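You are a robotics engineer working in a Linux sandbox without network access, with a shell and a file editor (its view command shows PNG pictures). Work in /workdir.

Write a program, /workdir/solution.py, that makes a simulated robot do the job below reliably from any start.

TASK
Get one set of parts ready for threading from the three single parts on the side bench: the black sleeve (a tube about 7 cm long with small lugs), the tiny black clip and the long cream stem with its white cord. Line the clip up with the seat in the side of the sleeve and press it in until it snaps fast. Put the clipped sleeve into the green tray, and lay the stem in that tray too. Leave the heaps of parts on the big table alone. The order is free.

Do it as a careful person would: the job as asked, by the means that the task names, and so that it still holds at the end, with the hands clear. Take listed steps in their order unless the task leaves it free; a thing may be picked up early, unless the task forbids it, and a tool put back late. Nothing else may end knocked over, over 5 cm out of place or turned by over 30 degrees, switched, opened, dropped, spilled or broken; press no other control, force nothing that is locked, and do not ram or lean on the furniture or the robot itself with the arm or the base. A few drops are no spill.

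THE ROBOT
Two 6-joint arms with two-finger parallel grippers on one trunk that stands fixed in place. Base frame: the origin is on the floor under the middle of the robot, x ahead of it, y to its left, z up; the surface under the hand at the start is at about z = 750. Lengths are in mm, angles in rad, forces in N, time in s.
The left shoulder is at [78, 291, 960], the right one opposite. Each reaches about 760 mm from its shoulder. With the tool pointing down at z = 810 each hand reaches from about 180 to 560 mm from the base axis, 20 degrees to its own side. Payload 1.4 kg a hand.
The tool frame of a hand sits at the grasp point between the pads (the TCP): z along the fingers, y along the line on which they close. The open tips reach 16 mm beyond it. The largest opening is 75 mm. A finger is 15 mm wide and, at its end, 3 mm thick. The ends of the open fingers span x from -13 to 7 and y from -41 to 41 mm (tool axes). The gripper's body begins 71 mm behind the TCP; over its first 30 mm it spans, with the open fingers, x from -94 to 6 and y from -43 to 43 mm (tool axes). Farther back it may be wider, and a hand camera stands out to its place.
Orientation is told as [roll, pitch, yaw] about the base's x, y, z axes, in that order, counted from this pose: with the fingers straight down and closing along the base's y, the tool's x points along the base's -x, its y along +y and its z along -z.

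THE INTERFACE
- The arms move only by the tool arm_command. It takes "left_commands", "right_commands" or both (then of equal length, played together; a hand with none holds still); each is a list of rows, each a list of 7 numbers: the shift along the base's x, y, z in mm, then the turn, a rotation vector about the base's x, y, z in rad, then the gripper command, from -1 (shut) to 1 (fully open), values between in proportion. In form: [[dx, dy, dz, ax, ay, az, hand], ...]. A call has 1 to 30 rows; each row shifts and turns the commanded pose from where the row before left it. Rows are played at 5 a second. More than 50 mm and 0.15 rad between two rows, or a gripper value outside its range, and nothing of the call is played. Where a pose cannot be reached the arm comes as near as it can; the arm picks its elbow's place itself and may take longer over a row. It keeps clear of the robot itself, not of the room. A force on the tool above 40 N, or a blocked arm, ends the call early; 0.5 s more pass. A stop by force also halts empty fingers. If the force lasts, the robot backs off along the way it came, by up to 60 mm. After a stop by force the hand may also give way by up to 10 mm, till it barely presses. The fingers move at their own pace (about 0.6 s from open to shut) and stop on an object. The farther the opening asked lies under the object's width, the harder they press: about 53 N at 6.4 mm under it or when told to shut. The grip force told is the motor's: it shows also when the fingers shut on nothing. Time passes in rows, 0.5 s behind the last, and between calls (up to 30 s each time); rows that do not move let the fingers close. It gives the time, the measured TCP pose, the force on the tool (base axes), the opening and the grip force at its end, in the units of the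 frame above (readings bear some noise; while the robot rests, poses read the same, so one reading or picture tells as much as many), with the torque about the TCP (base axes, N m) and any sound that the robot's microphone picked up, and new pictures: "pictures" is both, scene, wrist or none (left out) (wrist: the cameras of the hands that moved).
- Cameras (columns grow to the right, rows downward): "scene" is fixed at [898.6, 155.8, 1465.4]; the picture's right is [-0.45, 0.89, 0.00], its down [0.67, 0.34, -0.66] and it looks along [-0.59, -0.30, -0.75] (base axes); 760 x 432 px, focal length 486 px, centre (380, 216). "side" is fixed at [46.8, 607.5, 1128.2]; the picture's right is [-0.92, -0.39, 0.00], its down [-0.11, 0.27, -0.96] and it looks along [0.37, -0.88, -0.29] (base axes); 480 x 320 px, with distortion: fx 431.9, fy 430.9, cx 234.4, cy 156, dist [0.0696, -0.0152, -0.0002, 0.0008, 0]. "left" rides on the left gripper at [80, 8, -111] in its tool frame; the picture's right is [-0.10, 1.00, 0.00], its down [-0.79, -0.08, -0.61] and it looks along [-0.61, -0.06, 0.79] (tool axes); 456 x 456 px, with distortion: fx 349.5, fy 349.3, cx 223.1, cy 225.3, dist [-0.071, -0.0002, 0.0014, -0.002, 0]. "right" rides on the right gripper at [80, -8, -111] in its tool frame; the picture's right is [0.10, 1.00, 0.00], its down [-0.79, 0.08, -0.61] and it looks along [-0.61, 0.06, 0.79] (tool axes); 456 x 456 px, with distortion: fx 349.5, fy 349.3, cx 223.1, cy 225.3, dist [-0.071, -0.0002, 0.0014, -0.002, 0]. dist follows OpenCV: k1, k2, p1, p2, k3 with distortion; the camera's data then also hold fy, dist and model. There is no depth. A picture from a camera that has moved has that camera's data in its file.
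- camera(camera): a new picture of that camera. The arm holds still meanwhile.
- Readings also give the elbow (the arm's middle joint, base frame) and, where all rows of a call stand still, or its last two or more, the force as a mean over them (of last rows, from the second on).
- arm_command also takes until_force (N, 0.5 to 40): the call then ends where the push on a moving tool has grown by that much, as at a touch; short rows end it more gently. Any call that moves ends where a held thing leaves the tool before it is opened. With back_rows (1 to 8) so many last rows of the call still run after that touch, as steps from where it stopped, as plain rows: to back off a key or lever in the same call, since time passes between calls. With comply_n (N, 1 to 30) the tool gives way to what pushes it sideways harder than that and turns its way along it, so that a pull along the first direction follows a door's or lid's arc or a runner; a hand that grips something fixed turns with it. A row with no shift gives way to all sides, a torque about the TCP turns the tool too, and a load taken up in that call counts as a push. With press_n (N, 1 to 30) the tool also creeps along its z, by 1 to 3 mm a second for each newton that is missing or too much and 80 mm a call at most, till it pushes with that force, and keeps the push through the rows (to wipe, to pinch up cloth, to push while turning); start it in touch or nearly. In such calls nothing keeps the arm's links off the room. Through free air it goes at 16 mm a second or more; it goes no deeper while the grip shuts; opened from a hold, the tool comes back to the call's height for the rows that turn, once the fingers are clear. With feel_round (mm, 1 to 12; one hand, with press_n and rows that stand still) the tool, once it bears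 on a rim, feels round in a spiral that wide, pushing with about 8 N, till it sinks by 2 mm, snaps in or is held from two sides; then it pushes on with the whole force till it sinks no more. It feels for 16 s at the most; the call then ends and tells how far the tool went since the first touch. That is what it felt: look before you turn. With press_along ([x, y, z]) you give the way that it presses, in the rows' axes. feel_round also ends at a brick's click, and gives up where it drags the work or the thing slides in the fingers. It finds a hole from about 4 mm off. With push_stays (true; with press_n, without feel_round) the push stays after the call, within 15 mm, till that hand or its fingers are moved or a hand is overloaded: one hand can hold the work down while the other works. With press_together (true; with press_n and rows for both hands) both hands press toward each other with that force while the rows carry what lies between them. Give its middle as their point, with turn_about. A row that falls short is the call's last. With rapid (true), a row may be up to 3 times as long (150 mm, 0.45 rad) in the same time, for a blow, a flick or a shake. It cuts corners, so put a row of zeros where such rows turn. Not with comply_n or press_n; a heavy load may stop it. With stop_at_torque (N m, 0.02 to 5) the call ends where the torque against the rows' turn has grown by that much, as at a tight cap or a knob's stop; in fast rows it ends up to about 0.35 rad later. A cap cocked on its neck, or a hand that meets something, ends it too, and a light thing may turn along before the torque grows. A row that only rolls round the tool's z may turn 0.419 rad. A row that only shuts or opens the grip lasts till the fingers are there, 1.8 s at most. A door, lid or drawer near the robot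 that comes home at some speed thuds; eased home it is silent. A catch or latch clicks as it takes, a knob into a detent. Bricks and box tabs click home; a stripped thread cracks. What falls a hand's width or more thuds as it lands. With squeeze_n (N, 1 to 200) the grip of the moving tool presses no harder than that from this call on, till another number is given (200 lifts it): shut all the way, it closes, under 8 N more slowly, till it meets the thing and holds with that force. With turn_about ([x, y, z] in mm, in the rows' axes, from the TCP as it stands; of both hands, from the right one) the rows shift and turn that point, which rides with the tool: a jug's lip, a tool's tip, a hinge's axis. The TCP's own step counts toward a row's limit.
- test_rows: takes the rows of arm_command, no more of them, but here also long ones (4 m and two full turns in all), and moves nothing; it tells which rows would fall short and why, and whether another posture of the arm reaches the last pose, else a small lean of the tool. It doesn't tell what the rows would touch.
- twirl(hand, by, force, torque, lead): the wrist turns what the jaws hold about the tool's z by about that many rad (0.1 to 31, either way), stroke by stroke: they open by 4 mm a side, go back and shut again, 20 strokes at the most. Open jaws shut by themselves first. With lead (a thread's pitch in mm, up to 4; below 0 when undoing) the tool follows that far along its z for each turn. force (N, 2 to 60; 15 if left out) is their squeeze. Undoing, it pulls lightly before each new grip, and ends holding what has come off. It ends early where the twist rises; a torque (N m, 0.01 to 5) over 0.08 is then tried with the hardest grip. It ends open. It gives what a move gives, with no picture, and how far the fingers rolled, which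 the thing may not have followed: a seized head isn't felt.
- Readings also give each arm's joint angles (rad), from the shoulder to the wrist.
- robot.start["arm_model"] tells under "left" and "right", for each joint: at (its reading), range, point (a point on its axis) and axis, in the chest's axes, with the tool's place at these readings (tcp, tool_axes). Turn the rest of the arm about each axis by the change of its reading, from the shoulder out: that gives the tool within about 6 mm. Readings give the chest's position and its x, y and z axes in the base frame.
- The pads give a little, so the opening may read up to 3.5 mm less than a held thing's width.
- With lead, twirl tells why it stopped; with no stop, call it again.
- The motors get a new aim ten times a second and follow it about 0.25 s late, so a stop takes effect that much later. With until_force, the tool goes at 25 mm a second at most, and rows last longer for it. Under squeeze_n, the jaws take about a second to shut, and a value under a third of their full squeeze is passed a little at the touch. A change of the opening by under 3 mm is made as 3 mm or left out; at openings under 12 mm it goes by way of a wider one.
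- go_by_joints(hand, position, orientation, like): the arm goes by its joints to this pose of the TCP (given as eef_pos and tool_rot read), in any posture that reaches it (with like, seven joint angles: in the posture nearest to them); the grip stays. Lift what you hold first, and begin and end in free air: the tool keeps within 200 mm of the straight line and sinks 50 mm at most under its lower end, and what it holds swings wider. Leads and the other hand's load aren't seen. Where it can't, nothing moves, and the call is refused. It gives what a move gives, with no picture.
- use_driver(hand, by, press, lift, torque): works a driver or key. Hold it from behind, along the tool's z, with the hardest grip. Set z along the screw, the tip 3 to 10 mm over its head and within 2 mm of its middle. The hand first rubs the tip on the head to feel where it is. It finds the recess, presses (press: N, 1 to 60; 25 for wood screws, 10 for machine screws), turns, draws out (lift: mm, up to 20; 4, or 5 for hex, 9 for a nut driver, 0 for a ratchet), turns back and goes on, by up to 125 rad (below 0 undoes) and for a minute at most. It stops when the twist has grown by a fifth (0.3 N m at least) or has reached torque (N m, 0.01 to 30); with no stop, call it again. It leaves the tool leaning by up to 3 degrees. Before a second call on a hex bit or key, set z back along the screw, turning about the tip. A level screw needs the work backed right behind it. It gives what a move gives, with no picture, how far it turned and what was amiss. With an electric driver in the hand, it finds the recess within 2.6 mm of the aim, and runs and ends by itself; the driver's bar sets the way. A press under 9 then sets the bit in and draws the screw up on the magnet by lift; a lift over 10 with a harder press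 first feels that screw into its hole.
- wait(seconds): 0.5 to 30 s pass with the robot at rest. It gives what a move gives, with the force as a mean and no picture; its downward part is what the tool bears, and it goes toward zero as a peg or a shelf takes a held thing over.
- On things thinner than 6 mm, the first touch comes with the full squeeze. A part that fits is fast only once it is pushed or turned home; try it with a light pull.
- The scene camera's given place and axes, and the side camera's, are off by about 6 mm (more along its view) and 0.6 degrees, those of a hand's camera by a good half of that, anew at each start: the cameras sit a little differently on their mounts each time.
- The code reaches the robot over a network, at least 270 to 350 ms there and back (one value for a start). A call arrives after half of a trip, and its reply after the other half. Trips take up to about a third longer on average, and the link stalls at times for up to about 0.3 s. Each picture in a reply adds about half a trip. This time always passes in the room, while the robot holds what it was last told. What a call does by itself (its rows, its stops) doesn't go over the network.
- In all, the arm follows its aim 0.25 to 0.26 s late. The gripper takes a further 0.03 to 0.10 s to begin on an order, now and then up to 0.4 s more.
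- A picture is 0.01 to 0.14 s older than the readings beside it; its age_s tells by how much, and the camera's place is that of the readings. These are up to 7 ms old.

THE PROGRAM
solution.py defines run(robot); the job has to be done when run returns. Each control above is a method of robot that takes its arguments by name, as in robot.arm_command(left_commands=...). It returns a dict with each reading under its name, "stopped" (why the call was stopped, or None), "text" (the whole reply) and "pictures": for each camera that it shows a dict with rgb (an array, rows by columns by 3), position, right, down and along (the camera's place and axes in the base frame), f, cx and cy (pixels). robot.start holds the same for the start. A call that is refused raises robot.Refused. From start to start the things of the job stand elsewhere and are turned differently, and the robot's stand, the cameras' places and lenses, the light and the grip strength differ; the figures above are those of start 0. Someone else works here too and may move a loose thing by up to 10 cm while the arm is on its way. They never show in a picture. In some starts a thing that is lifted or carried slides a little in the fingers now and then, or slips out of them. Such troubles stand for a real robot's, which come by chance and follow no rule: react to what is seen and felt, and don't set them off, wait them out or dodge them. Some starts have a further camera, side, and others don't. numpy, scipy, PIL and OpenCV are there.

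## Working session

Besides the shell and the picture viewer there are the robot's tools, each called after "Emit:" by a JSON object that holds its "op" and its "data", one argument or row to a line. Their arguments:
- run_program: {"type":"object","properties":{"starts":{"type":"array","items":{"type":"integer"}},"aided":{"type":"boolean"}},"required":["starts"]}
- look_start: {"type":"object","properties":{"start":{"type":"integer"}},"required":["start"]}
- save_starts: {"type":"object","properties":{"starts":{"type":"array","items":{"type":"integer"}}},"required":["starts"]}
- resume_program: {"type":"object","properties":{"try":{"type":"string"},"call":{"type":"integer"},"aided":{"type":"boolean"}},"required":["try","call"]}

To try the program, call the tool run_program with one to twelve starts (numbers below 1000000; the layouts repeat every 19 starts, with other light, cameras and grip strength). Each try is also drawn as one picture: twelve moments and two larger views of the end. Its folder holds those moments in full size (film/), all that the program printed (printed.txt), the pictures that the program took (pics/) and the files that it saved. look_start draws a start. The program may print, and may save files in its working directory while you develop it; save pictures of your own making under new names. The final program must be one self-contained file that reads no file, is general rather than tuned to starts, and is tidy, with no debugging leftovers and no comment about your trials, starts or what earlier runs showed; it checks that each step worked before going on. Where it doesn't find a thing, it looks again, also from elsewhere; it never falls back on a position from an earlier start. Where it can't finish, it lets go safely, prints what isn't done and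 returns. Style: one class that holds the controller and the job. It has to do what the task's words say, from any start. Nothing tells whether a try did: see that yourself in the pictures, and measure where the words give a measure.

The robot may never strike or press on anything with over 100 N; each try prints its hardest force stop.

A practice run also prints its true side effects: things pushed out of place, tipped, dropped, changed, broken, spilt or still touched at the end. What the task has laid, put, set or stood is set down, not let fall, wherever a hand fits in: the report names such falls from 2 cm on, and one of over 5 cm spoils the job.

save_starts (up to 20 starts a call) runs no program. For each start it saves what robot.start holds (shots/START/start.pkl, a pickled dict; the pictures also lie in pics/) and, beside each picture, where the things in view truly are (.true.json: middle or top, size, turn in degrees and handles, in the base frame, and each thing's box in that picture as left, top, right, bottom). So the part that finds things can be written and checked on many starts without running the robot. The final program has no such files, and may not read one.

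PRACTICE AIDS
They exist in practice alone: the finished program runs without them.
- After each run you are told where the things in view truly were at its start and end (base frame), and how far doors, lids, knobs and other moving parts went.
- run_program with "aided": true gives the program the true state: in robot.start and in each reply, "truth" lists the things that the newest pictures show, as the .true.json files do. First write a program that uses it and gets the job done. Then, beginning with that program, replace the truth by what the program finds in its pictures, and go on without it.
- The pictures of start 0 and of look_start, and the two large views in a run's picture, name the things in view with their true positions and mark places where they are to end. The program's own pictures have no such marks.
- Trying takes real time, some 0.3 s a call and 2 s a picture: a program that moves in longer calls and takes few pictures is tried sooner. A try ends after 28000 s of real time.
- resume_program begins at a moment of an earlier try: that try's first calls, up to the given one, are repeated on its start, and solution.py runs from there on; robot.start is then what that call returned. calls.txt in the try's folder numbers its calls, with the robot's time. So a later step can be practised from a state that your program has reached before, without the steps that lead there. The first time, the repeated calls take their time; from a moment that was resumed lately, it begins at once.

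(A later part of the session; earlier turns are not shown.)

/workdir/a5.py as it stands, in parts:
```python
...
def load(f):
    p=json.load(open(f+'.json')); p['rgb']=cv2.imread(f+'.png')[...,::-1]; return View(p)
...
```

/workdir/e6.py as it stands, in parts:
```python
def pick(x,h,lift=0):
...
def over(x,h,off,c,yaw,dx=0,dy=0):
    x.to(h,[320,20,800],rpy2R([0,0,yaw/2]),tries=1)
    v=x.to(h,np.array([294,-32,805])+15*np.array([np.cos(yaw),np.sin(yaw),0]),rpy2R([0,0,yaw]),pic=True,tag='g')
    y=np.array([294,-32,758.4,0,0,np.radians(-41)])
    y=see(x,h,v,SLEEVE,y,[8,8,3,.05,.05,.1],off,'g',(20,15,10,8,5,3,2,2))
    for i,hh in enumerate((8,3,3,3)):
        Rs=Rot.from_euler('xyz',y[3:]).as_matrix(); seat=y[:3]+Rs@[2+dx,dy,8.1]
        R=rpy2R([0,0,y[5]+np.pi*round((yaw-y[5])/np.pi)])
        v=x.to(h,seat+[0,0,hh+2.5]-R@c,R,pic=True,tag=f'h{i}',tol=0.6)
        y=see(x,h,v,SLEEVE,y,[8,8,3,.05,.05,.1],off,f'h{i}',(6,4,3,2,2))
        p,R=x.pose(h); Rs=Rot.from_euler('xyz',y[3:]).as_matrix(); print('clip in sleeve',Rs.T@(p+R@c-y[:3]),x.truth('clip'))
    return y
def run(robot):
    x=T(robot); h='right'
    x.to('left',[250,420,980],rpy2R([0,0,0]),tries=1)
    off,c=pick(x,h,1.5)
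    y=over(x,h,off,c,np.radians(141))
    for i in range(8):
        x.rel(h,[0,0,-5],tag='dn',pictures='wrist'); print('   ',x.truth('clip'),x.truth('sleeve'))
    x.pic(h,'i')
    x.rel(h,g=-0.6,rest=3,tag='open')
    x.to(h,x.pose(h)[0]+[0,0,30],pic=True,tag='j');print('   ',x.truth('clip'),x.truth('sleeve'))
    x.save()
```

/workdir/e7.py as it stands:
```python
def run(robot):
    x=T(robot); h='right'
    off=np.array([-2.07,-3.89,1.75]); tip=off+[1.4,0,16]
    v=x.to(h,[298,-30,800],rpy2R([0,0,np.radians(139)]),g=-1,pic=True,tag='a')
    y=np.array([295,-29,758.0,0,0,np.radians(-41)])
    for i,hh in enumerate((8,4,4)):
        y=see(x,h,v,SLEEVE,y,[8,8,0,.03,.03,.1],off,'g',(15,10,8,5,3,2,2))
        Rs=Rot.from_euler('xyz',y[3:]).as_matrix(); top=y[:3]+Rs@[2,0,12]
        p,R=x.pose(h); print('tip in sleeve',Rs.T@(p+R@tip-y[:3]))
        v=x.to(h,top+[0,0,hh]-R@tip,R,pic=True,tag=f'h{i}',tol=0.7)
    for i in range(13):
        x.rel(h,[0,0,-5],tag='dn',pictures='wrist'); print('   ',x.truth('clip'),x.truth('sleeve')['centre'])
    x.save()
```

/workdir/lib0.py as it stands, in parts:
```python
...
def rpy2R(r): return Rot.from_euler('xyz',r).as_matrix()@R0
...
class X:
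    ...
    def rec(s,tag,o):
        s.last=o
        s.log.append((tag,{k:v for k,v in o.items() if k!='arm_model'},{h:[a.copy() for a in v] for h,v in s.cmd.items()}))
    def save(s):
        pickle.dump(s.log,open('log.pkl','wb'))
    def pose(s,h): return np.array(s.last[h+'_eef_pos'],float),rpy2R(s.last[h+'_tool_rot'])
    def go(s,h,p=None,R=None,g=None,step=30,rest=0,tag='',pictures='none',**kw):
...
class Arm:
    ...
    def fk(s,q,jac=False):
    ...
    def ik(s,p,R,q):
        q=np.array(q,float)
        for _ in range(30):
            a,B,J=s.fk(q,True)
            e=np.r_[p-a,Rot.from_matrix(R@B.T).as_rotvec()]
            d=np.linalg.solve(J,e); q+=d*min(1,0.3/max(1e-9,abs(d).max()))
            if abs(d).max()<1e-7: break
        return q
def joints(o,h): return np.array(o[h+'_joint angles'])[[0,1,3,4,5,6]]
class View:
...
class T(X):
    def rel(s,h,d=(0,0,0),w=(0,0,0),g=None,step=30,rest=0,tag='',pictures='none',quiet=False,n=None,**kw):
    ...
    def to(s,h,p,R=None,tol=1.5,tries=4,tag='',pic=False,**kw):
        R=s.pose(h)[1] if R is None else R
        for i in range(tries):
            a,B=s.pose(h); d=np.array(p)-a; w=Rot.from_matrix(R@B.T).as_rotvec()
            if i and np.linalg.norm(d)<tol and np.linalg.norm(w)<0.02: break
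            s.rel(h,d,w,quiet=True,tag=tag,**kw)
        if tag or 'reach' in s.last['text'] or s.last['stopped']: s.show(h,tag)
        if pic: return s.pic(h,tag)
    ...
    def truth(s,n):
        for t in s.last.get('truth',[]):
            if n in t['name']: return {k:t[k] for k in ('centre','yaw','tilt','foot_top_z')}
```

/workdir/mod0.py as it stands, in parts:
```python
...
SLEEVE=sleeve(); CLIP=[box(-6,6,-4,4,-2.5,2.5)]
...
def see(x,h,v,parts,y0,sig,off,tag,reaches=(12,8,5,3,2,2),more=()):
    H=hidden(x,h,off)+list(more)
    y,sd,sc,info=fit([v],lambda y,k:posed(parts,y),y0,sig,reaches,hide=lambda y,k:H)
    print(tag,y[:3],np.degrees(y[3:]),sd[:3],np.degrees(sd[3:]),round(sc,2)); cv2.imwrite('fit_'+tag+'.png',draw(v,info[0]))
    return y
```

```bash
cd /workdir
python3 - <<'E'
s=open('e6.py').read()
s=s[:s.index('def run(robot)')]+'''def run(robot):
    x=T(robot); h='right'
    x.to('left',[250,420,980],rpy2R([0,0,0]),tries=1)
    off,c=pick(x,h,2.6)
    y=over(x,h,off,c,np.radians(-39))
    x.save()
'''
s=s.replace("enumerate((8,3,3,3))","enumerate((8,4,4))")
open('e12.py','w').write(s)
E
cat lib0.py fit0.py mod0.py e12.py > solution.py
```

```text
(no output)
```

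Emit:
{"op": "run_program", "data": {
  "starts": [0],
  "aided": true
}}

```text
start 0: the program ran to its end; ended at 65 s after 51 calls; force stops 0; side effects: clip is still touched; picture: runs/018_start0/film.png
truly, at the start (base frame, mm): spare black sleeve middle [294.0, -32.0, 758.0], turned -39.0 degrees; green tray middle [575.0, -173.0, 776.0], turned 2.0 degrees; spare stem middle [439.0, -74.0, 754.0], turned 10.0 degrees; loose clip middle [330.0, 70.0, 752.0], turned 180.0 degrees; stem's tied cord middle [339.0, -191.0, 752.0]
truly, at the end (base frame, mm): spare black sleeve middle [294.0, -32.0, 758.0], turned -39.0 degrees; green tray middle [575.0, -173.0, 776.0], turned 2.0 degrees; spare stem middle [439.0, -74.0, 754.0], turned 10.0 degrees; loose clip middle [297.0, -35.0, 772.0], turned 141.0 degrees; stem's tied cord middle [339.0, -191.0, 752.0]
a r 7.2 [335.0, 70.2, 800.1] [ 0.1 -0.2 -0.1] F [0.2, -0.2, 0.7] gap 75.0 0.1
finger off [-2.08 -3.77  1.68] [0.09 0.05 0.21] 0.918367326259613
a [330.68  65.72 752.5 ] [ 0.   0.  -0.6] [0.14 0.12 0.  ] [0.  0.  1.5] 0.71
b r 12.8 [329.5, 67.7, 772.2] [-0.4  0.3 -0.5] F [-2.4, -3.3, -0.1] gap 20.2 0.1
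b [329.95  66.92 752.5 ] [0.   0.   0.55] [0.14 0.12 0.  ] [0.   0.   1.47] 0.49
c r 18.5 [329.2, 71.0, 771.0] [ 0.  -0.1 -0.5] F [-0.4, -1.1, -0.8] gap 20.2 0.1
dn r 19.6 [330.2, 71.8, 767.8] [ 0.2 -0.2 -0.5] F [-2.6, -2.9, 0.8] gap 20.2 0.5
d [330.18  66.62 752.5 ] [0.   0.   0.36] [0.15 0.13 0.  ] [0.   0.   1.62] 0.47
tip [329.56  66.34 752.64] z0 767.8 770.3
shut r 38.1 [328.4, 69.7, 770.4] [-0.4  0.4 -0.6] F [2.2, 1.9, -0.1] gap 6.3 42.6
{'centre': [330.0, 69.0, 753.0], 'yaw': -178.0, 'tilt': 1, 'foot_top_z': [750.0, 755.0]}
f r 41.7 [328.9, 70.3, 804.4] [-0.7  0.6 -0.6] F [4.3, 4.8, -2.4] gap 6.3 42.6
{'centre': [331.0, 70.0, 787.0], 'yaw': -178.0, 'tilt': 1, 'foot_top_z': [785.0, 790.0]}
in hand [ 0.15  0.   16.23]
in hand [-0.57  0.   16.23] [0.15 1.   0.   0.   0.   0.  ] 0.6818181872367859
g r 49.4 [306.5, -41.3, 805.2] [  0.2   0.  -38.9] F [-2.9, -1.3, 1.5] gap 6.3 42.8
g [295.7  -37.32 753.87] [ -1.49   0.54 -41.87] [0.13 0.09 0.43] [1.09 0.85 0.14] 0.88
h0 r 55.1 [295.6, -35.6, 787.7] [ -0.7   0.  -41.8] F [3.2, 2.4, -2.3] gap 6.3 42.8
h0 [295.42 -37.4  754.23] [ -1.67   0.81 -41.91] [0.18 0.13 0.44] [1.12 0.61 0.17] 0.88
clip in sleeve [ 1.48 -3.12 15.45] {'centre': [295.0, -37.0, 772.0], 'yaw': 140.0, 'tilt': 1, 'foot_top_z': [770.0, 775.0]}
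h1 r 60.8 [297.6, -34.1, 787.1] [  0.   0. -42.] F [1.1, 1.3, -1.3] gap 6.3 43.1
h1 [295.55 -37.21 754.55] [ -1.39   0.69 -42.12] [0.17 0.14 0.43] [1.14 0.61 0.19] 0.9
clip in sleeve [ 1.98 -0.51 14.76] {'centre': [297.0, -35.0, 772.0], 'yaw': 141.0, 'tilt': 1, 'foot_top_z': [769.0, 775.0]}
h2 r 63.3 [297.7, -34.2, 787.2] [  0.   0. -42.] F [1.7, 1.8, -1.6] gap 6.3 43.0
h2 [295.39 -37.   754.54] [ -1.43   0.69 -42.04] [0.17 0.14 0.43] [1.09 0.59 0.19] 0.9
clip in sleeve [ 1.97 -0.41 14.78] {'centre': [297.0, -35.0, 772.0], 'yaw': 141.0, 'tilt': 1, 'foot_top_z': [769.0, 775.0]}
```

```bash
cd /workdir && tail -3 runs/018_start0/calls.txt && cat > e13.py <<'E'
def run(robot):
    x=T(robot); h='right'; x.g[h]=-1
    for i in range(14):
        o=x.rel(h,[0,0,-4],tag='dn',pictures='wrist'); c=x.truth('clip');s=x.truth('sleeve'); print('   ',c['centre'],c['yaw'],c['foot_top_z'],s['centre'],s['tilt'])
        if 'snap' in o['text']: break
    x.to(h,x.pose(h)[0]+[0,0,20],pic=True,tag='j',step=5);print('   ',x.truth('clip'),x.truth('sleeve'))
    x.save()
E
cat lib0.py fit0.py mod0.py e13.py > solution.py
```

```text
49 62.0 s arm_command
50 63.3 s arm_command
51 64.4 s arm_command
```

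Emit:
{"op": "resume_program", "data": {
  "try": "018_start0",
  "call": 51,
  "aided": true
}}

```text
start 0: the program ran to its end; ended at 90 s after 19 calls; force stops 0; side effects: clip is still touched; picture: runs/019_start0/film.png
truly, at the start (base frame, mm): spare black sleeve middle [294.0, -32.0, 758.0], turned -39.0 degrees; green tray middle [575.0, -173.0, 776.0], turned 2.0 degrees; spare stem middle [439.0, -74.0, 754.0], turned 10.0 degrees; loose clip middle [330.0, 70.0, 752.0], turned 180.0 degrees; stem's tied cord middle [339.0, -191.0, 752.0]
truly, at the end (base frame, mm): spare black sleeve middle [283.0, -45.0, 758.0], turned -49.0 degrees; green tray middle [575.0, -173.0, 776.0], turned 2.0 degrees; spare stem middle [439.0, -74.0, 754.0], turned 10.0 degrees; loose clip middle [305.0, -26.0, 771.0], turned 141.0 degrees; stem's tied cord middle [339.0, -191.0, 752.0]
dn r 65.7 [298.9, -32.6, 786.8] [  0.4  -0.1 -41.9] F [-1.0, -0.6, 1.1] gap 6.3 42.8
    [299.0, -34.0, 772.0] 141.0 [769.0, 775.0] [294.0, -32.0, 758.0] 0
dn r 67.0 [300.7, -31.4, 784.8] [  0.9  -0.1 -41.9] F [-0.9, -0.3, 1.7] gap 6.3 42.4
    [300.0, -32.0, 770.0] 141.0 [767.0, 773.0] [294.0, -32.0, 758.0] 0
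dn r 68.3 [300.7, -31.4, 783.2] [  1.   -0.1 -42. ] F [0.0, -0.5, 3.4] gap 6.3 43.1
    [300.0, -32.0, 769.0] 141.0 [766.0, 771.0] [294.0, -32.0, 758.0] 0
dn r 69.5 [301.4, -30.0, 783.1] [  1.3   0.  -41.9] F [-0.4, -0.6, 4.9] gap 6.3 42.2
    [301.0, -31.0, 769.0] 141.0 [766.0, 771.0] [294.0, -32.0, 759.0] 3
dn r 70.8 [305.5, -25.2, 782.3] [  2.9   0.1 -41.9] F [-0.3, -0.7, 7.3] gap 6.3 43.4
    [306.0, -25.0, 768.0] 141.0 [766.0, 771.0] [296.0, -29.0, 760.0] 24
dn r 72.0 [305.9, -24.8, 771.6] [  2.7   0.3 -42. ] F [-0.5, -0.2, 2.3] gap 6.3 43.0
    [306.0, -25.0, 757.0] 141.0 [754.0, 760.0] [290.0, -36.0, 758.0] 1
dn r 73.3 [301.8, -28.6, 766.9] [  1.5   0.3 -42. ] F [0.7, -0.3, 4.3] gap 6.3 42.9
    [301.0, -29.0, 753.0] 141.0 [750.0, 755.0] [286.0, -41.0, 758.0] 0
dn r 74.7 [301.8, -28.5, 766.8] [  1.5   0.3 -42. ] F [-0.6, -0.1, 5.4] gap 6.3 42.4
    [301.0, -29.0, 753.0] 141.0 [750.0, 755.0] [286.0, -41.0, 758.0] 0
dn r 76.0 [302.0, -28.6, 766.5] [  1.5   0.3 -42. ] F [-4.1, -3.4, 7.3] gap 6.3 42.3
    [301.0, -29.0, 753.0] 141.0 [750.0, 755.0] [286.0, -41.0, 758.0] 0
dn r 77.3 [301.7, -28.2, 766.2] [  1.6   0.3 -41.9] F [-2.7, -2.0, 11.1] gap 6.3 42.9
    [302.0, -28.0, 752.0] 141.0 [750.0, 755.0] [286.0, -41.0, 758.0] 0
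dn r 78.5 [301.9, -28.1, 766.0] [  1.6   0.5 -41.9] F [-3.0, -1.6, 11.7] gap 6.3 42.6
    [302.0, -28.0, 752.0] 141.0 [750.0, 755.0] [286.0, -41.0, 758.0] 0
dn r 79.8 [301.8, -27.3, 765.7] [  1.7   0.8 -41.8] F [-3.0, -3.7, 15.6] gap 6.3 42.8
    [302.0, -28.0, 752.0] 141.0 [750.0, 755.0] [286.0, -41.0, 758.0] 0
dn r 81.1 [301.7, -26.8, 765.4] [  1.7   1.1 -41.8] F [-3.1, -4.5, 17.2] gap 6.3 42.6
    [302.0, -27.0, 752.0] 141.0 [750.0, 755.0] [286.0, -41.0, 758.0] 0
dn r 82.4 [301.7, -26.3, 765.2] [  1.6   1.3 -41.8] F [-3.7, -4.9, 19.8] gap 6.3 43.0
    [302.0, -27.0, 752.0] 140.0 [750.0, 755.0] [286.0, -41.0, 758.0] 0
j r 89.0 [303.9, -25.0, 785.9] [  2.    0.8 -41.8] F [2.6, 0.0, -1.0] gap 6.3 43.4
    {'centre': [305.0, -26.0, 771.0], 'yaw': 140.0, 'tilt': 1, 'foot_top_z': [768.0, 774.0]} {'centre': [283.0, -45.0, 758.0], 'yaw': -49.0, 'tilt': 0, 'foot_top_z': [750.0, 767.0]}
```

```bash
cd /workdir && cat > a11.py <<'E'
exec(open('lib0.py').read())
np.set_printoptions(linewidth=220,suppress=True,precision=0)
for st in (0,3):
    L=pickle.load(open(f'runs/015_start{st}/log.pkl','rb'))
    s=pickle.load(open(f'shots/{st}/start.pkl','rb')); h='right'
    A=Arm(s['arm_model'][h],np.array(s['chest position']))
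    for j in (1,2,3):
        Q=[];C=[]
        for tag,o,c in L:
            if tag==f'j{j}':
                q=joints(o,h); qc=A.ik(*c[h],q); qm=A.ik(np.array(o[h+'_eef_pos']),rpy2R(o[h+'_tool_rot']),q)
                Q.append(q);C.append(qc)
        Q=np.array(Q);C=np.array(C)
        print(st,'j',j+1); print('cmd ',(C[:,j]-C[-1,j])*1e3); print('meas',(Q[:,j]-C[-1,j])*1e3)
        for k in (1,2,3):
            if k!=j: print(' o%d '%(k+1),(Q[:,k]-C[:,k])*1e3)
E
python3 a11.py
```

```text
0 j 2
cmd  [  4.   8.  12.  16.  20.  24.  28.  32.  36.  40.  36.  32.  28.  24.  20.  16.  12.   8.   4.   0.  -4.  -8. -12. -16. -20. -24. -28. -32. -36. -40. -36. -32. -28. -24. -20. -16. -12.  -8.  -4.   0.]
meas [  9.   9.   9.  16.  18.  26.  26.  33.  33.  40.  40.  40.  40.  40.  39.  39.  37.  32.  32.  25.  19.  19.  11.   9.   0.   0.  -2.  -3. -19. -19. -17. -19. -19. -17. -17. -17. -17. -12.  -5.  -3.]
 o3  [-15. -15. -15. -16. -16. -23. -21. -23. -23. -21. -23. -23. -25. -21. -21. -23. -23. -20. -20. -20. -18. -21. -21. -21. -20. -20. -20. -20. -15. -15. -15. -15. -16. -16. -16. -16. -15. -15. -16. -16.]
 o4  [ 9.  2. -0.  7.  7. 10.  9. 14.  9. 10. 14.  9. 14.  7.  7.  3.  5.  3.  5.  5.  7. 12.  7.  7.  5.  9. 10. 10.  3.  9.  9.  7. 12. 10.  7.  5. -0. -0.  9.  7.]
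0 j 3
cmd  [  4.   8.  12.  16.  20.  24.  28.  32.  36.  40.  36.  32.  28.  24.  20.  16.  12.   8.   4.  -0.  -4.  -8. -12. -16. -20. -24. -28. -32. -36. -40. -36. -32. -28. -24. -20. -16. -12.  -8.  -4.   0.]
meas [-13.  -9.  -8.  -2.  -1.  10.  10.  19.  22.  22.  20.  19.   6.   6.   6.  -2.  -2.  -2. -15. -18. -21. -27. -28. -39. -41. -42. -42. -53. -62. -62. -62. -60. -58. -53. -44. -42. -41. -30. -28. -21.]
 o2  [-3. -3. -3. -2. -2.  0.  0.  0.  0.  2.  2.  2.  4.  4.  4.  4.  5.  4.  4.  5.  4.  4.  5.  5.  5.  5.  5.  5.  7.  7.  7.  7.  7.  7.  7.  7.  7.  7.  7.  7.]
 o4  [ 2.  3.  3.  5.  3.  5.  3.  2. -2.  7.  5.  7. 10.  5.  7.  9.  9.  2.  7. 10. 10.  9.  9. 12. 12. 12.  9. 10. 14. 12. 12.  9.  9. 10.  7.  9.  9.  3.  3.  3.]
0 j 4
cmd  [  4.   8.  12.  16.  20.  24.  28.  32.  36.  40.  36.  32.  28.  24.  20.  16.  12.   8.   4.   0.  -4.  -8. -12. -16. -20. -24. -28. -32. -36. -40. -36. -32. -28. -24. -20. -16. -12.  -8.  -4.   0.]
meas [  3.   9.  12.  16.  24.  31.  31.  38.  45.  45.  45.  42.  44.  44.  31.  31.  17.  17.  19.  12.   5.   3.  -2.  -2.  -7. -16. -14. -21. -26. -28. -30. -30. -26. -19. -19. -10.  -9.  -9.  -0.  -0.]
 o2  [7. 7. 7. 7. 7. 7. 7. 7. 9. 7. 9. 7. 9. 9. 9. 9. 7. 9. 9. 7. 7. 9. 9. 9. 9. 7. 9. 9. 9. 9. 9. 7. 7. 7. 9. 7. 7. 7. 9. 7.]
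 o3  [-18. -18. -18. -18. -18. -20. -20. -20. -25. -25. -25. -25. -27. -27. -25. -25. -21. -21. -21. -21. -20. -20. -20. -20. -20. -20. -20. -18. -18. -23. -20. -20. -20. -20. -15. -15. -15. -15. -15. -15.]
3 j 2
cmd  [  4.   8.  12.  16.  20.  24.  28.  32.  36.  40.  36.  32.  28.  24.  20.  16.  12.   8.   4.   0.  -4.  -8. -12. -16. -20. -24. -28. -32. -36. -40. -36. -32. -28. -24. -20. -16. -12.  -8.  -4.   0.]
meas [ 13.  15.  15.  19.  19.  26.  26.  27.  36.  38.  38.  38.  38.  38.  36.  36.  36.  36.  34.  31.  27.  19.  15.  15.   6.  -6.  -4.  -4. -13. -15. -16. -16. -15. -16. -16. -15. -13.  -9.  -8.   5.]
 o3  [-22. -22. -22. -22. -22. -22. -22. -21. -22. -22. -22. -26. -28. -28. -28. -28. -28. -28. -28. -29. -29. -28. -28. -28. -28. -17. -19. -21. -21. -22. -21. -17. -22. -21. -19. -21. -21. -21. -19. -26.]
 o4  [ 7.  9.  9.  9.  7.  7.  5.  5. 10.  9. 10. 12. 12. 14.  9. 10.  9. 10.  9. 12. 10. 10.  9. 10.  9.  3.  7. 10.  7.  9.  7.  5. 12. 12.  5. 12. 10.  9.  7. 12.]
3 j 3
cmd  [  4.   8.  12.  16.  20.  24.  28.  32.  36.  40.  36.  32.  28.  24.  20.  16.  12.   8.   4.   0.  -4.  -8. -12. -16. -20. -24. -28. -32. -36. -40. -36. -32. -28. -24. -20. -16. -12.  -8.  -4.   0.]
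meas [-17. -12. -12.  -7.   2.   7.   7.  14.  16.  19.  19.  12.  11.   7.   4.  -3.  -3. -16. -16. -22. -24. -33. -35. -36. -43. -49. -54. -59. -68. -70. -70. -66. -64. -52. -45. -45. -45. -36. -31. -21.]
 o2  [ 5.  5.  5.  5.  5.  5.  5.  5.  5.  5.  5.  5.  5.  5.  5.  6.  6.  6.  6.  8.  8.  6.  8.  8.  8.  8.  8. 10. 10. 12. 10. 10. 10. 10. 10. 10. 10. 10. 10. 10.]
 o4  [ 5.  5.  7.  5.  3.  2.  3.  2.  5.  3.  5.  9.  9.  7.  7.  3.  3.  9.  7.  9.  9. 12. 12.  9. 10. 14. 10. 14. 14. 16. 16. 12. 14. 10. 10.  7. 10.  9. 10.  5.]
3 j 4
cmd  [  4.   8.  12.  16.  20.  24.  28.  32.  36.  40.  36.  32.  28.  24.  20.  16.  12.   8.   4.   0.  -4.  -8. -12. -16. -20. -24. -28. -32. -36. -40. -36. -32. -28. -24. -20. -16. -12.  -8.  -4.   0.]
meas [ 12.  10.  24.  23.  23.  28.  37.  37.  37.  47.  49.  49.  40.  40.  31.  31.  26.  26.  21.  17.   3.   3.  -4.  -2.  -9. -12. -12. -21. -26. -28. -30. -30. -28. -30. -21. -21.  -9.  -9.  -9.   3.]
 o2  [10. 10. 10. 10. 10. 10. 10. 10. 10. 10. 10. 12. 10. 10. 10. 10. 10. 10. 12. 10. 10. 10. 10. 12. 10. 10. 10. 10. 12. 10. 10. 10. 10. 10. 10. 10. 10. 10. 10. 10.]
 o3  [-22. -22. -26. -24. -24. -24. -24. -24. -24. -26. -28. -29. -29. -29. -29. -29. -29. -29. -31. -31. -24. -24. -22. -24. -22. -22. -22. -21. -21. -21. -19. -17. -16. -14. -14. -16. -16. -16. -16. -16.]
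```

```bash
cd /workdir && cat > e14.py <<'E'
def run(robot):
    x=X(robot); h='right'
    import io,contextlib
    def jgo(A,seq,tag):
        rows=[]; p0,R0_=x.cmd[h]
        for s in seq:
            p,Q=A.fk(s); rows.append([*(p-p0),*Rot.from_matrix(Q@R0_.T).as_rotvec(),-0.89]); p0,R0_=p,Q
        o=robot.arm_command(right_commands=[[float(a) for a in r] for r in rows]); x.cmd[h]=[p0,R0_]; x.rec(tag,o)
    with contextlib.redirect_stdout(io.StringIO()):
        x.go('left',[250,420,980])
        P=np.array([330,-10,810.]); R=rpy2R([0,0,0.7])
        x.go(h,P,R,rest=2,g=-0.89)
        A=Arm(robot.start['arm_model'][h],np.array(robot.start['chest position']))
        q0=A.ik(P,R,joints(x.last,h))
        qs={'v':A.ik(P+[0,0,25],R,q0),'a':q0+np.array([.02,-.05,.04,.03,.03,.03]),'b':q0+np.array([.02,-.05,-.04,-.03,.03,.03])}
        for k,q1 in qs.items():
            for n in (1,3,8):
                for i in range(10):
                    jgo(A,list(np.linspace(q0,q1,3)[1:])+[q1,q1]+list(np.linspace(q1,q0,n+1)[1:]),f'{k}{n}')
    x.save()
E
cat lib0.py e14.py > solution.py
cat > a12.py <<'E'
import sys
exec(open('lib0.py').read())
np.set_printoptions(linewidth=220,suppress=True,precision=1)
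for d in sys.argv[1:]:
    L=pickle.load(open(f'runs/{d}/log.pkl','rb'))
    s=pickle.load(open(f'shots/{d.split("start")[1]}/start.pkl','rb')); h='right'
    A=Arm(s['arm_model'][h],np.array(s['chest position']))
    for t in dict.fromkeys(l[0] for l in L):
        if t in('','start'): continue
        E=[];Q=[]
        for tag,o,c in L:
            if tag==t:
                q=joints(o,h); qc=A.ik(*c[h],q); qm=A.ik(np.array(o[h+'_eef_pos']),rpy2R(o[h+'_tool_rot']),q)
                E.append(np.array(o[h+'_eef_pos'])-c[h][0]); Q.append((qm-qc)*1e3)
        E=np.array(E);Q=np.array(Q)
        print(d,t,'pos',E.mean(0),E.std(0),'q',Q.mean(0),Q.std(0))
E
```

```text
(no output)
```

Emit:
{"op": "run_program", "data": {
  "starts": [0,3],
  "aided": true
}}

```text
start 0: the program ran to its end; ended at 233 s after 92 calls; force stops 0; side effects: none; picture: runs/020_start0/film.png
truly, at the start (base frame, mm): spare black sleeve middle [294.0, -32.0, 758.0], turned -39.0 degrees; green tray middle [575.0, -173.0, 776.0], turned 2.0 degrees; spare stem middle [439.0, -74.0, 754.0], turned 10.0 degrees; loose clip middle [330.0, 70.0, 752.0], turned 180.0 degrees; stem's tied cord middle [339.0, -191.0, 752.0]
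truly, at the end (base frame, mm): spare black sleeve middle [294.0, -32.0, 758.0], turned -39.0 degrees; green tray middle [575.0, -173.0, 776.0], turned 2.0 degrees; spare stem middle [439.0, -74.0, 754.0], turned 10.0 degrees; loose clip middle [330.0, 70.0, 752.0], turned 180.0 degrees; stem's tied cord middle [339.0, -191.0, 752.0]

start 3: the program ran to its end; ended at 232 s after 92 calls; force stops 0; side effects: none; picture: runs/020_start3/film.png
truly, at the start (base frame, mm): spare black sleeve middle [334.0, 154.0, 758.0], turned 30.0 degrees; green tray middle [525.0, -123.0, 776.0], turned 2.0 degrees; spare stem middle [389.0, -24.0, 754.0], turned 10.0 degrees; loose clip middle [280.0, 120.0, 752.0], turned 180.0 degrees; stem's tied cord middle [289.0, -141.0, 752.0]
truly, at the end (base frame, mm): spare black sleeve middle [334.0, 154.0, 758.0], turned 30.0 degrees; green tray middle [525.0, -123.0, 776.0], turned 2.0 degrees; spare stem middle [389.0, -24.0, 754.0], turned 10.0 degrees; loose clip middle [280.0, 120.0, 752.0], turned 180.0 degrees; stem's tied cord middle [289.0, -141.0, 752.0]
```

```bash
cd /workdir && python3 a12.py 020_start0 020_start3
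```

```text
020_start0 v1 pos [2.1 3.5 7.4] [0.9 1.1 1.2] q [  1.5 -16.8  -5.2   1.1  -1.    3. ] [1.3 2.8 7.6 4.3 0.4 2. ]
020_start0 v3 pos [1.7 2.6 6. ] [0.7 0.6 0.7] q [  0.4 -12.8  -5.3   2.6  -2.1   0.8] [1.  2.2 4.7 3.1 0.5 0.7]
020_start0 v8 pos [1.6 2.3 6.8] [0.5 0.3 0.9] q [  0.3 -13.3  -7.8   7.4  -1.6   0.9] [0.9 2.2 2.9 3.7 0.9 0.8]
020_start0 a1 pos [-2.1  0.6  5.4] [1.  0.8 0.7] q [  6.1 -16.1   4.9   7.1   4.1   4.3] [2.2 3.6 6.1 3.6 2.6 3.3]
020_start0 a3 pos [-1.6 -0.3  4.9] [0.9 1.1 1. ] q [  3.9 -14.4   4.4   8.3   4.1   2.2] [1.8 3.6 5.2 3.8 2.9 1.6]
020_start0 a8 pos [-3.4 -0.7  6.3] [0.9 0.8 1.1] q [  5.8 -18.8   7.   13.5   2.4   2.8] [1.4 3.7 4.9 3.8 2.  2.4]
020_start0 b1 pos [1.2 3.5 9.8] [2.5 1.6 1.5] q [  3.9 -23.2  -4.3   5.6  -1.   -3.9] [ 4.2  8.1 15.7  9.1  1.6  4.5]
020_start0 b3 pos [-1.8  1.7  9.3] [1.6 1.1 0.9] q [  6.5 -31.4  13.2   0.3   0.9   0.8] [2.7 4.4 8.9 5.1 1.5 1.5]
020_start0 b8 pos [-1.9  0.4 10.2] [1.  0.7 0.8] q [  4.4 -37.   19.3  -0.5   0.   -2.3] [2.1 2.4 3.3 3.2 1.5 3.4]
020_start3 v1 pos [3.1 3.8 6.9] [1.  0.6 1.1] q [  0.1 -13.6  -8.8   0.1  -0.8   4.5] [1.6 2.  5.  3.2 0.6 1. ]
020_start3 v3 pos [1.9 2.7 5.8] [0.2 0.2 0.6] q [  0.9 -12.8  -4.9   1.   -0.1   3. ] [0.5 1.5 1.9 1.9 0.1 0.4]
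020_start3 v8 pos [2.1 2.7 6.7] [0.3 0.3 0.5] q [  0.5 -12.2  -9.2   6.4  -0.3   1.8] [0.7 1.8 2.  2.  0.1 0.7]
020_start3 a1 pos [-1.5  0.5  6. ] [0.5 0.6 0.7] q [  5.2 -15.    0.5  11.1   4.3   1.2] [1.1 3.5 5.4 4.4 2.3 1.5]
020_start3 a3 pos [-1.9 -0.3  6.5] [0.6 0.9 0.6] q [  4.9 -16.7   1.8  14.2   5.6   2.8] [0.9 2.9 4.9 2.5 2.4 1.7]
020_start3 a8 pos [-3.2 -0.5  8.4] [0.8 0.5 1.2] q [  6.9 -21.8   2.9  19.7   5.2   3.2] [1.5 2.7 2.3 3.9 2.1 1.9]
020_start3 b1 pos [ 0.7  4.1 12.7] [0.7 1.1 1.4] q [  7.1 -30.   -5.1  10.5   3.   -0.9] [1.2 3.9 4.6 4.5 1.6 2.8]
020_start3 b3 pos [-1.1  2.2 11.6] [1.1 1.4 1. ] q [  7.2 -33.    6.    7.8   2.9  -1.8] [1.4 4.2 6.2 2.6 1.7 2. ]
020_start3 b8 pos [-2.   0.7 10.8] [0.6 0.7 0.6] q [  6.2 -36.3  15.4   3.8   2.7  -2. ] [1.4 1.9 2.4 1.2 1.8 2.6]
```

```bash
cd /workdir && cat > a13.py <<'E'
import sys
exec(open('lib0.py').read())
np.set_printoptions(linewidth=220,suppress=True,precision=1)
for d in sys.argv[1:]:
    L=pickle.load(open(f'runs/{d}/log.pkl','rb'))
    s=pickle.load(open(f'shots/{d.split("start")[1]}/start.pkl','rb')); h='right'
    A=Arm(s['arm_model'][h],np.array(s['chest position']))
    for tag,o,c in L[:64]:
        q=joints(o,h); qc=A.ik(*c[h],q); qm=A.ik(np.array(o[h+'_eef_pos']),rpy2R(o[h+'_tool_rot']),q)
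        print(tag,np.array(o[h+'_eef_pos'])-c[h][0],((qm-qc)*1e3).round(),o[h+'_force'])
print(L[5][1]['text'])
E
python3 a13.py 020_start3
```

```text
start [0. 0. 0.] [0. 0. 0. 0. 0. 0.] [0.3, 0.0, -0.4]
 [ 0.1 -0.1  0. ] [-0.  0. -0.  0. -0. -0.] [0.9, 0.1, 0.4]
 [1.1 0.5 1.3] [-2. -2. -3.  0. -2.  7.] [-3.4, -4.9, 0.8]
v1 [5.1 4.4 8.7] [ -3. -11. -21.   8.  -1.   4.] [-0.3, -0.2, 2.5]
v1 [2.9 3.9 6.1] [  0. -12.  -8.  -1.  -2.   6.] [1.6, 1.3, 3.4]
v1 [3.  3.9 7.2] [  0. -15.  -7.  -1.  -1.   5.] [-0.6, -1.1, 3.1]
v1 [2.4 3.2 6.6] [ -0. -14.  -7.   1.  -2.   5.] [0.8, 1.5, 1.8]
v1 [2.2 4.1 7.6] [  2. -18.  -4.  -2.  -0.   6.] [2.1, 1.4, 1.6]
v1 [4.  3.4 7.3] [ -2. -14. -10.   1.  -0.   3.] [-0.4, -0.5, 2.1]
v1 [3.5 3.6 7. ] [ -1. -14.  -8.  -1.  -0.   3.] [-0.6, -1.1, 2.4]
v1 [3.7 4.  7.2] [ -0. -13. -11.   1.  -0.   4.] [-0.4, -0.1, 3.0]
v1 [3.  4.9 6.7] [  2. -13. -10.  -1.  -0.   4.] [-0.3, -0.5, 3.0]
v1 [1.5 2.9 4.2] [  2. -11.  -1.  -5.  -0.   4.] [3.8, 2.9, 1.1]
v3 [1.7 3.1 5.9] [  2. -12.  -7.   3.  -0.   4.] [-0.9, -2.3, 1.9]
v3 [1.8 2.8 5.5] [  1. -12.  -5.   1.  -0.   3.] [0.9, 1.0, 2.2]
v3 [1.5 2.6 5.4] [  1. -13.  -3.  -0.  -0.   3.] [0.2, -0.7, 1.3]
v3 [1.8 2.4 5. ] [  1. -12.  -2.  -2.  -0.   3.] [-0.6, -0.9, 1.9]
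v3 [1.9 2.3 6.1] [  0. -14.  -4.   2.  -0.   2.] [-0.6, -0.5, 2.2]
v3 [1.9 2.8 6.7] [  1. -14.  -6.   3.  -0.   3.] [0.5, 0.3, 1.8]
v3 [2.3 2.7 5.6] [  0. -10.  -9.   4.  -0.   3.] [2.0, 3.9, 1.3]
v3 [1.8 2.8 5.8] [  1. -14.  -2.  -1.   0.   3.] [0.2, 0.0, 2.1]
v3 [2.1 3.1 5.4] [  1. -12.  -5.  -1.   0.   3.] [0.5, 0.0, 1.2]
v3 [2.1 2.8 6.9] [  1. -15.  -6.   3.   0.   3.] [0.8, 0.4, 2.3]
v8 [1.9 2.6 6.4] [  1. -13.  -6.   3.  -0.   3.] [-0.2, 0.1, 2.2]
v8 [2.5 3.  5.7] [  0. -10. -10.   3.  -0.   2.] [-1.4, -1.3, 1.4]
v8 [2.3 2.9 6.3] [  0.  -9. -12.   8.  -0.   2.] [1.7, 2.1, 2.4]
v8 [2.2 2.  6.5] [ -1. -13.  -8.   6.  -0.   2.] [-0.4, -0.3, 2.9]
v8 [2.3 2.5 6.1] [ -0. -10. -10.   6.  -0.   2.] [-0.1, 0.2, 1.6]
v8 [1.8 2.6 7.3] [  1. -15.  -7.   6.  -0.   1.] [-0.3, 0.4, 2.4]
v8 [2.1 2.7 7.4] [  0. -12. -12.  10.  -0.   2.] [1.3, 1.2, 1.4]
v8 [2.1 2.9 6.8] [  1. -13.  -9.   6.  -0.   1.] [-0.8, -0.4, 1.5]
v8 [2.  2.6 7.2] [  1. -14.  -8.   6.  -0.   1.] [2.9, 3.0, 1.9]
v8 [1.6 2.8 7. ] [  2. -13. -10.   8.  -0.   2.] [3.4, 3.0, 1.5]
a1 [-1.6  0.4  5.7] [  4. -14.  -0.  12.   2.   1.] [-6.3, -6.1, -0.2]
a1 [-1.9 -0.2  6.9] [  4. -18.   2.  14.   2.   1.] [-7.2, -5.7, 1.6]
a1 [-2.1  1.   5.5] [  7. -13.  -1.  12.   4.   4.] [-2.5, -2.2, -0.1]
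a1 [-1.6  1.4  4.7] [  5. -11.  -0.   8.   0.   2.] [-6.2, -5.9, 0.5]
a1 [-0.9  1.4  5.4] [  7. -11.  -5.  11.   8.   0.] [-5.5, -4.1, 1.5]
a1 [-0.5  0.5  6.8] [  4. -11. -10.  20.   5.  -0.] [-7.1, -6.7, 0.0]
a1 [-0.9  0.3  6.3] [  6. -17.   3.   8.   8.  -1.] [-0.2, 1.3, -0.3]
a1 [-1.4  0.5  6.2] [  4. -18.   5.   7.   3.   3.] [-0.4, 0.7, 0.8]
a1 [-2.  -0.3  6.1] [  5. -22.  11.   4.   6.   1.] [-7.4, -6.1, 0.4]
a1 [-1.6  0.   6.5] [  5. -16.  -0.  14.   5.   0.] [-4.7, -4.7, 1.7]
a3 [-0.4  1.   6.2] [  5. -12.  -6.  14.   8.   2.] [0.5, 2.6, 0.8]
a3 [-2.3 -1.2  5.8] [  5. -18.   7.  12.   7.   5.] [-7.5, -6.8, 0.1]
a3 [-2.3  0.3  6.4] [  7. -12.  -5.  20.   7.   5.] [-5.5, -5.1, 1.5]
a3 [-2.4 -1.2  7.3] [  4. -20.   5.  16.   5.   2.] [-4.1, -3.7, 0.4]
a3 [-2.4 -1.6  6. ] [  6. -18.   7.  13.  10.  -1.] [-5.5, -5.2, 1.2]
a3 [-2.  -1.1  7. ] [  4. -20.   6.  13.   7.   4.] [-3.9, -3.8, 0.7]
a3 [-1.   1.   7.5] [  6. -16.  -5.  16.   6.   4.] [-2.4, -2.2, 0.7]
a3 [-2.2 -0.3  6.1] [  4. -18.   5.  11.   2.   3.] [-5.5, -4.9, 1.5]
a3 [-1.9 -0.1  7.3] [  4. -19.   3.  14.   2.   3.] [-2.5, -2.7, 0.8]
a3 [-2.1 -0.2  5.7] [  5. -14.   2.  13.   3.   2.] [-5.7, -5.4, 1.1]
a8 [-2.1 -0.4  6.5] [  6. -18.   4.  13.   7.   1.] [-4.0, -3.1, -0.3]
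a8 [-2.6 -0.2  6.8] [  6. -18.   4.  14.   4.   5.] [-4.7, -3.0, 0.4]
a8 [-3.  -1.1  7.7] [  5. -18.   1.  22.   4.   5.] [-4.4, -3.4, -0.1]
a8 [-2.4 -0.6  8.3] [  7. -22.   3.  18.   9.   2.] [-1.5, -2.3, 0.4]
a8 [-3.6 -0.5  8.3] [  7. -21.   2.  21.   5.   5.] [-4.6, -3.8, 0.5]
a8 [-4.2 -1.4  8. ] [  6. -24.   9.  18.   3.   4.] [-4.9, -4.1, -0.4]
a8 [-3.5 -0.9  9.3] [  8. -23.   2.  24.   7.   2.] [-4.7, -4.0, 0.9]
a8 [-2.7  0.4  9.7] [  7. -23.  -0.  21.   2.  -0.] [-0.3, 0.1, 1.1]
a8 [-2.9  0.2  9.9] [  7. -25.   2.  20.   5.   5.] [-1.9, -2.5, -0.2]
a8 [-4.8 -0.4 10. ] [ 11. -25.   3.  26.   7.   4.] [-4.5, -2.4, -0.5]
b1 [ 1.2  4.8 13.6] [  7. -28. -12.  15.   3.   2.] [1.9, 3.4, 1.7]
clock: 11.5
left_eef_pos: [249.0, 420.5, 979.6]
left_tool_rot: [0.012, -0.009, 0.0]
left_force: [-2.4, -1.4, -1.5]
left_moment: [0.07, 0.0, 0.01]
left_finger_gap: 75.1
left_finger_force: 0.0
left_joint angles: [-0.473, -0.049, 0.0, 1.873, 1.304, 1.578, -0.473]
left_elbow: [66.1, 303.1, 1224.1]
right_eef_pos: [333.0, -6.1, 817.2]
right_tool_rot: [0.004, -0.023, 0.695]
right_force: [-0.6, -1.1, 3.1]
right_moment: [0.0, 0.09, -0.01]
right_finger_gap: 4.1
right_finger_force: 0.0
right_joint angles: [0.81, 0.771, 0.0, 1.408, 0.939, 1.571, 0.115]
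right_elbow: [201.1, -151.9, 1149.0]
right joints allow a turn about the tool's z of: [1.92, -2.269]
chest position: [0.1, 0.0, 959.9]
chest axes: [[1.0, 0.0, 0.0], [0.0, 1.0, 0.0], [0.0, 0.0, 1.0]]
```

```bash
cd /workdir
cat > e15.py <<'E'
def run(robot):
    x=X(robot); h='right'
    import io,contextlib
    def pgo(seq,tag):
        rows=[]; p0,R=x.cmd[h]
        for p in seq:
            d=np.round(p-p0,1); rows.append([*d,0,0,0,-0.89]); p0=p0+d
        o=robot.arm_command(right_commands=[[float(a) for a in r] for r in rows]); x.cmd[h]=[p0,R]; x.rec(tag,o)
    with contextlib.redirect_stdout(io.StringIO()):
        x.go('left',[250,420,980])
        P=np.array([330,-10,800.]); R=rpy2R([0,0,0.7])
        x.go(h,P,R,rest=2,g=-0.89)
        rg=np.random.RandomState(0)
        t=np.array([-.73,.68,0]); z=np.array([0,0,1.])
        for up,ta,n in ((12,0,3),(25,0,4),(12,8,2),(12,8,5),(25,8,2),(25,8,4),(25,8,10),(25,15,4),(40,10,5)):
            for i in range(14):
                C=P+rg.uniform(-1.5,1.5,3)
                a=C+up*z+ta*t; b=C+up*z
                pgo([a,a,b,b]+list(np.linspace(b,C,n+1)[1:]),f'{up}_{ta}_{n}')
    x.save()
E
cat lib0.py e15.py > solution.py
cat > a12.py <<'E'
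import sys
exec(open('lib0.py').read())
np.set_printoptions(linewidth=220,suppress=True,precision=1)
for d in sys.argv[1:]:
    L=pickle.load(open(f'runs/{d}/log.pkl','rb'))
    s=pickle.load(open(f'shots/{d.split("start")[1]}/start.pkl','rb')); h='right'
    A=Arm(s['arm_model'][h],np.array(s['chest position']))
    M=np.array([[.68,.73,0],[-.73,.68,0],[0,0,1]])
    for t in dict.fromkeys(l[0] for l in L):
        if t in('','start'): continue
        E=[];Q=[]
        for tag,o,c in L:
            if tag==t:
                q=joints(o,h); qc=A.ik(*c[h],q); qm=A.ik(np.array(o[h+'_eef_pos']),rpy2R(o[h+'_tool_rot']),q)
                E.append(M@(np.array(o[h+'_eef_pos'])-c[h][0])); Q.append((qm-qc)*1e3)
        E=np.array(E)[1:];Q=np.array(Q)[1:]
        print(d,t,'r,t,z',E.mean(0),E.std(0).round(2).tolist(),'q',Q.mean(0),Q.std(0))
E
```

```text
(no output)
```

Emit:
{"op": "run_program", "data": {
  "starts": [0,3],
  "aided": true
}}

```text
start 0: the program ran to its end; ended at 329 s after 128 calls; force stops 0; side effects: none; picture: runs/021_start0/film.png
truly, at the start (base frame, mm): spare black sleeve middle [294.0, -32.0, 758.0], turned -39.0 degrees; green tray middle [575.0, -173.0, 776.0], turned 2.0 degrees; spare stem middle [439.0, -74.0, 754.0], turned 10.0 degrees; loose clip middle [330.0, 70.0, 752.0], turned 180.0 degrees; stem's tied cord middle [339.0, -191.0, 752.0]
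truly, at the end (base frame, mm): spare black sleeve middle [294.0, -32.0, 758.0], turned -39.0 degrees; green tray middle [575.0, -173.0, 776.0], turned 2.0 degrees; spare stem middle [439.0, -74.0, 754.0], turned 10.0 degrees; loose clip middle [330.0, 70.0, 752.0], turned 180.0 degrees; stem's tied cord middle [339.0, -191.0, 752.0]

start 3: the program ran to its end; ended at 330 s after 128 calls; force stops 0; side effects: none; picture: runs/021_start3/film.png
truly, at the start (base frame, mm): spare black sleeve middle [334.0, 154.0, 758.0], turned 30.0 degrees; green tray middle [525.0, -123.0, 776.0], turned 2.0 degrees; spare stem middle [389.0, -24.0, 754.0], turned 10.0 degrees; loose clip middle [280.0, 120.0, 752.0], turned 180.0 degrees; stem's tied cord middle [289.0, -141.0, 752.0]
truly, at the end (base frame, mm): spare black sleeve middle [334.0, 154.0, 758.0], turned 30.0 degrees; green tray middle [525.0, -123.0, 776.0], turned 2.0 degrees; spare stem middle [389.0, -24.0, 754.0], turned 10.0 degrees; loose clip middle [280.0, 120.0, 752.0], turned 180.0 degrees; stem's tied cord middle [289.0, -141.0, 752.0]
```

```bash
cd /workdir && python3 a12.py 021_start0 021_start3
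```

```text
021_start0 12_0_3 r,t,z [1.6 0.5 4.1] [0.92, 0.57, 1.15] q [-0.  -8.5 -3.5  4.  -3.   1.8] [1.5 3.2 3.4 3.5 0.7 1.4]
021_start0 25_0_4 r,t,z [3.3 0.6 6.1] [0.34, 0.62, 0.55] q [  0.7 -11.   -8.7   5.8  -2.    1.2] [1.4 1.6 2.8 2.4 0.6 2. ]
021_start0 12_8_2 r,t,z [2.1 1.9 3.6] [1.51, 0.8, 1.22] q [ 3.5 -5.8 -6.4  4.3 -2.4  2.9] [1.9 3.  5.2 2.4 0.5 1.5]
021_start0 12_8_5 r,t,z [2.1 1.6 3.8] [0.69, 0.61, 0.79] q [ 2.8 -5.5 -7.7  5.9 -2.4  2.8] [1.5 2.2 2.9 1.8 0.4 1.3]
021_start0 25_8_2 r,t,z [3.9 1.1 6.5] [0.72, 0.77, 0.89] q [  1.8 -12.   -9.4   5.   -2.1   1.8] [1.9 4.  5.3 3.  0.3 1.3]
021_start0 25_8_4 r,t,z [2.6 1.6 5.9] [0.82, 0.71, 0.58] q [  2.9 -12.9  -4.2   3.7  -2.    3.3] [1.7 1.8 5.1 3.1 0.6 1.8]
021_start0 25_8_10 r,t,z [2.6 1.2 5.5] [0.29, 0.34, 0.85] q [  1.9 -10.6  -6.7   5.6  -2.1   3.1] [0.7 1.9 2.4 2.7 0.5 1. ]
021_start0 25_15_4 r,t,z [3.3 1.3 5.9] [0.53, 0.64, 0.77] q [  2.3 -10.3  -9.1   5.9  -1.9   2.8] [1.5 2.2 3.5 2.8 0.5 1.4]
021_start0 40_10_5 r,t,z [2.  1.3 5.8] [0.61, 0.61, 0.84] q [  2.2 -13.2  -3.4   5.1  -2.    2.7] [1.6 3.1 4.3 2.9 0.6 1.4]
021_start3 12_0_3 r,t,z [2.  0.2 2.5] [0.71, 0.57, 1.17] q [-0.1 -2.7 -6.9  3.1 -1.   3.4] [1.5 3.3 2.6 1.9 0.4 1.4]
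021_start3 25_0_4 r,t,z [3.7 0.5 6.1] [0.44, 0.52, 0.53] q [  1.  -11.1  -9.3   4.8  -0.2   2.2] [1.2 1.4 2.9 2.2 0.3 2. ]
021_start3 12_8_2 r,t,z [2.8 2.2 3.8] [0.84, 0.57, 1.52] q [ 5.  -5.9 -7.7  3.3 -0.4  4.6] [1.4 4.3 2.6 1.6 0.7 1.2]
021_start3 12_8_5 r,t,z [2.3 1.9 3.7] [0.59, 0.43, 0.95] q [ 4.5 -4.9 -8.7  6.1  0.1  4.6] [0.9 2.6 1.9 1.9 0.7 0.9]
021_start3 25_8_2 r,t,z [4.4 2.1 6.2] [0.51, 0.68, 0.65] q [  4.9 -11.9  -8.7   1.8   0.1   4.3] [1.6 1.8 3.2 2.1 0.1 1.2]
021_start3 25_8_4 r,t,z [3.6 1.8 6. ] [0.55, 0.49, 0.64] q [  4.1 -11.4  -7.9   3.5  -0.2   4.3] [1.2 2.5 3.2 2.  0.1 0.8]
021_start3 25_8_10 r,t,z [3.2 1.7 5.6] [0.49, 0.36, 0.62] q [ 4.4 -9.9 -8.4  5.2  1.3  4.4] [0.9 2.3 3.3 2.3 0.5 0.9]
021_start3 25_15_4 r,t,z [3.4 2.1 6.1] [0.54, 0.25, 0.59] q [  5.4 -11.9  -7.7   4.5   1.4   5.3] [0.5 2.7 3.9 2.6 0.6 0.5]
021_start3 40_10_5 r,t,z [3.1 1.8 5.7] [0.48, 0.58, 0.46] q [  4.7 -10.5  -8.    5.4   1.5   4.9] [1.4 1.8 3.4 2.3 0.1 1.1]
```

```bash
cd /workdir && cat > st0.py <<'E'
def rowsto(x,h,seq,tag='',pictures='none',**kw):
    rows=[]; p0=np.zeros(3)
    for p in seq:
        d=np.round(p-p0,1); rows.append([*map(float,d),0,0,0,x.g[h]]); p0=p0+d
    o=x.r.arm_command(**{h+'_commands':rows},pictures=pictures,**kw); x.rec(tag,o); return o
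def stroke(x,h,d,tag='',pic=True):
    p=x.pose(h)[0]; r=p[:2]-[60,300 if h=='left' else -300]; r/=np.linalg.norm(r); t=np.array([-r[1],r[0],0]); z=np.array([0,0,1.]); d=np.array(d,float)
    a=d+25*z+8*t; b=d+25*z
    o=rowsto(x,h,[25*z,a,a,b,b]+list(np.linspace(b,d,11)[1:]),tag,'wrist' if pic else 'none')
    if pic: return View(o['pictures'][h])
E
cat > e16.py <<'E'
def run(robot):
    x=T(robot); h='right'; x.g[h]=-1
    off=np.array([-2.08,-3.77,1.68]); c=off+[-0.57,0,16.23]
    y=np.array([295.4,-37,754.5,*np.radians([-1.4,.7,-42])])
    d=np.zeros(3)
    for i in range(12):
        v=stroke(x,h,d,f's{i}')
        y=see(x,h,v,SLEEVE,y,[8,8,3,.05,.05,.1],off,f's{i}',(6,4,3,2,2))
        p,R=x.pose(h); Rs=Rot.from_euler('xyz',y[3:]).as_matrix(); e=Rs.T@(p+R@c-y[:3])-[2,0,10.6]
        print('   err',e,x.last[h+'_eef_pos'],x.last[h+'_force'],x.truth('clip'),x.truth('sleeve')['centre'])
        if i>2 and abs(e[:2]).max()<0.6 and e[2]<0.5: break
        d=-Rs@np.r_[e[:2]*(1 if i<2 else 0.6),e[2]+(1.5 if i>=2 else -1.5) if e[2]>0.5 or i<2 else 0]
    for i in range(12):
        o=x.rel(h,[0,0,-4],tag='dn',pictures='wrist'); c=x.truth('clip');s=x.truth('sleeve'); print('   ',c['centre'],c['yaw'],c['foot_top_z'],s['centre'],s['tilt'])
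        if 'snap' in o['text']: break
    x.to(h,x.pose(h)[0]+[0,0,20],pic=True,tag='j',step=5);print('   ',x.truth('clip'),x.truth('sleeve'))
    x.save()
E
cat lib0.py fit0.py mod0.py st0.py e16.py > solution.py
```

```text
(no output)
```

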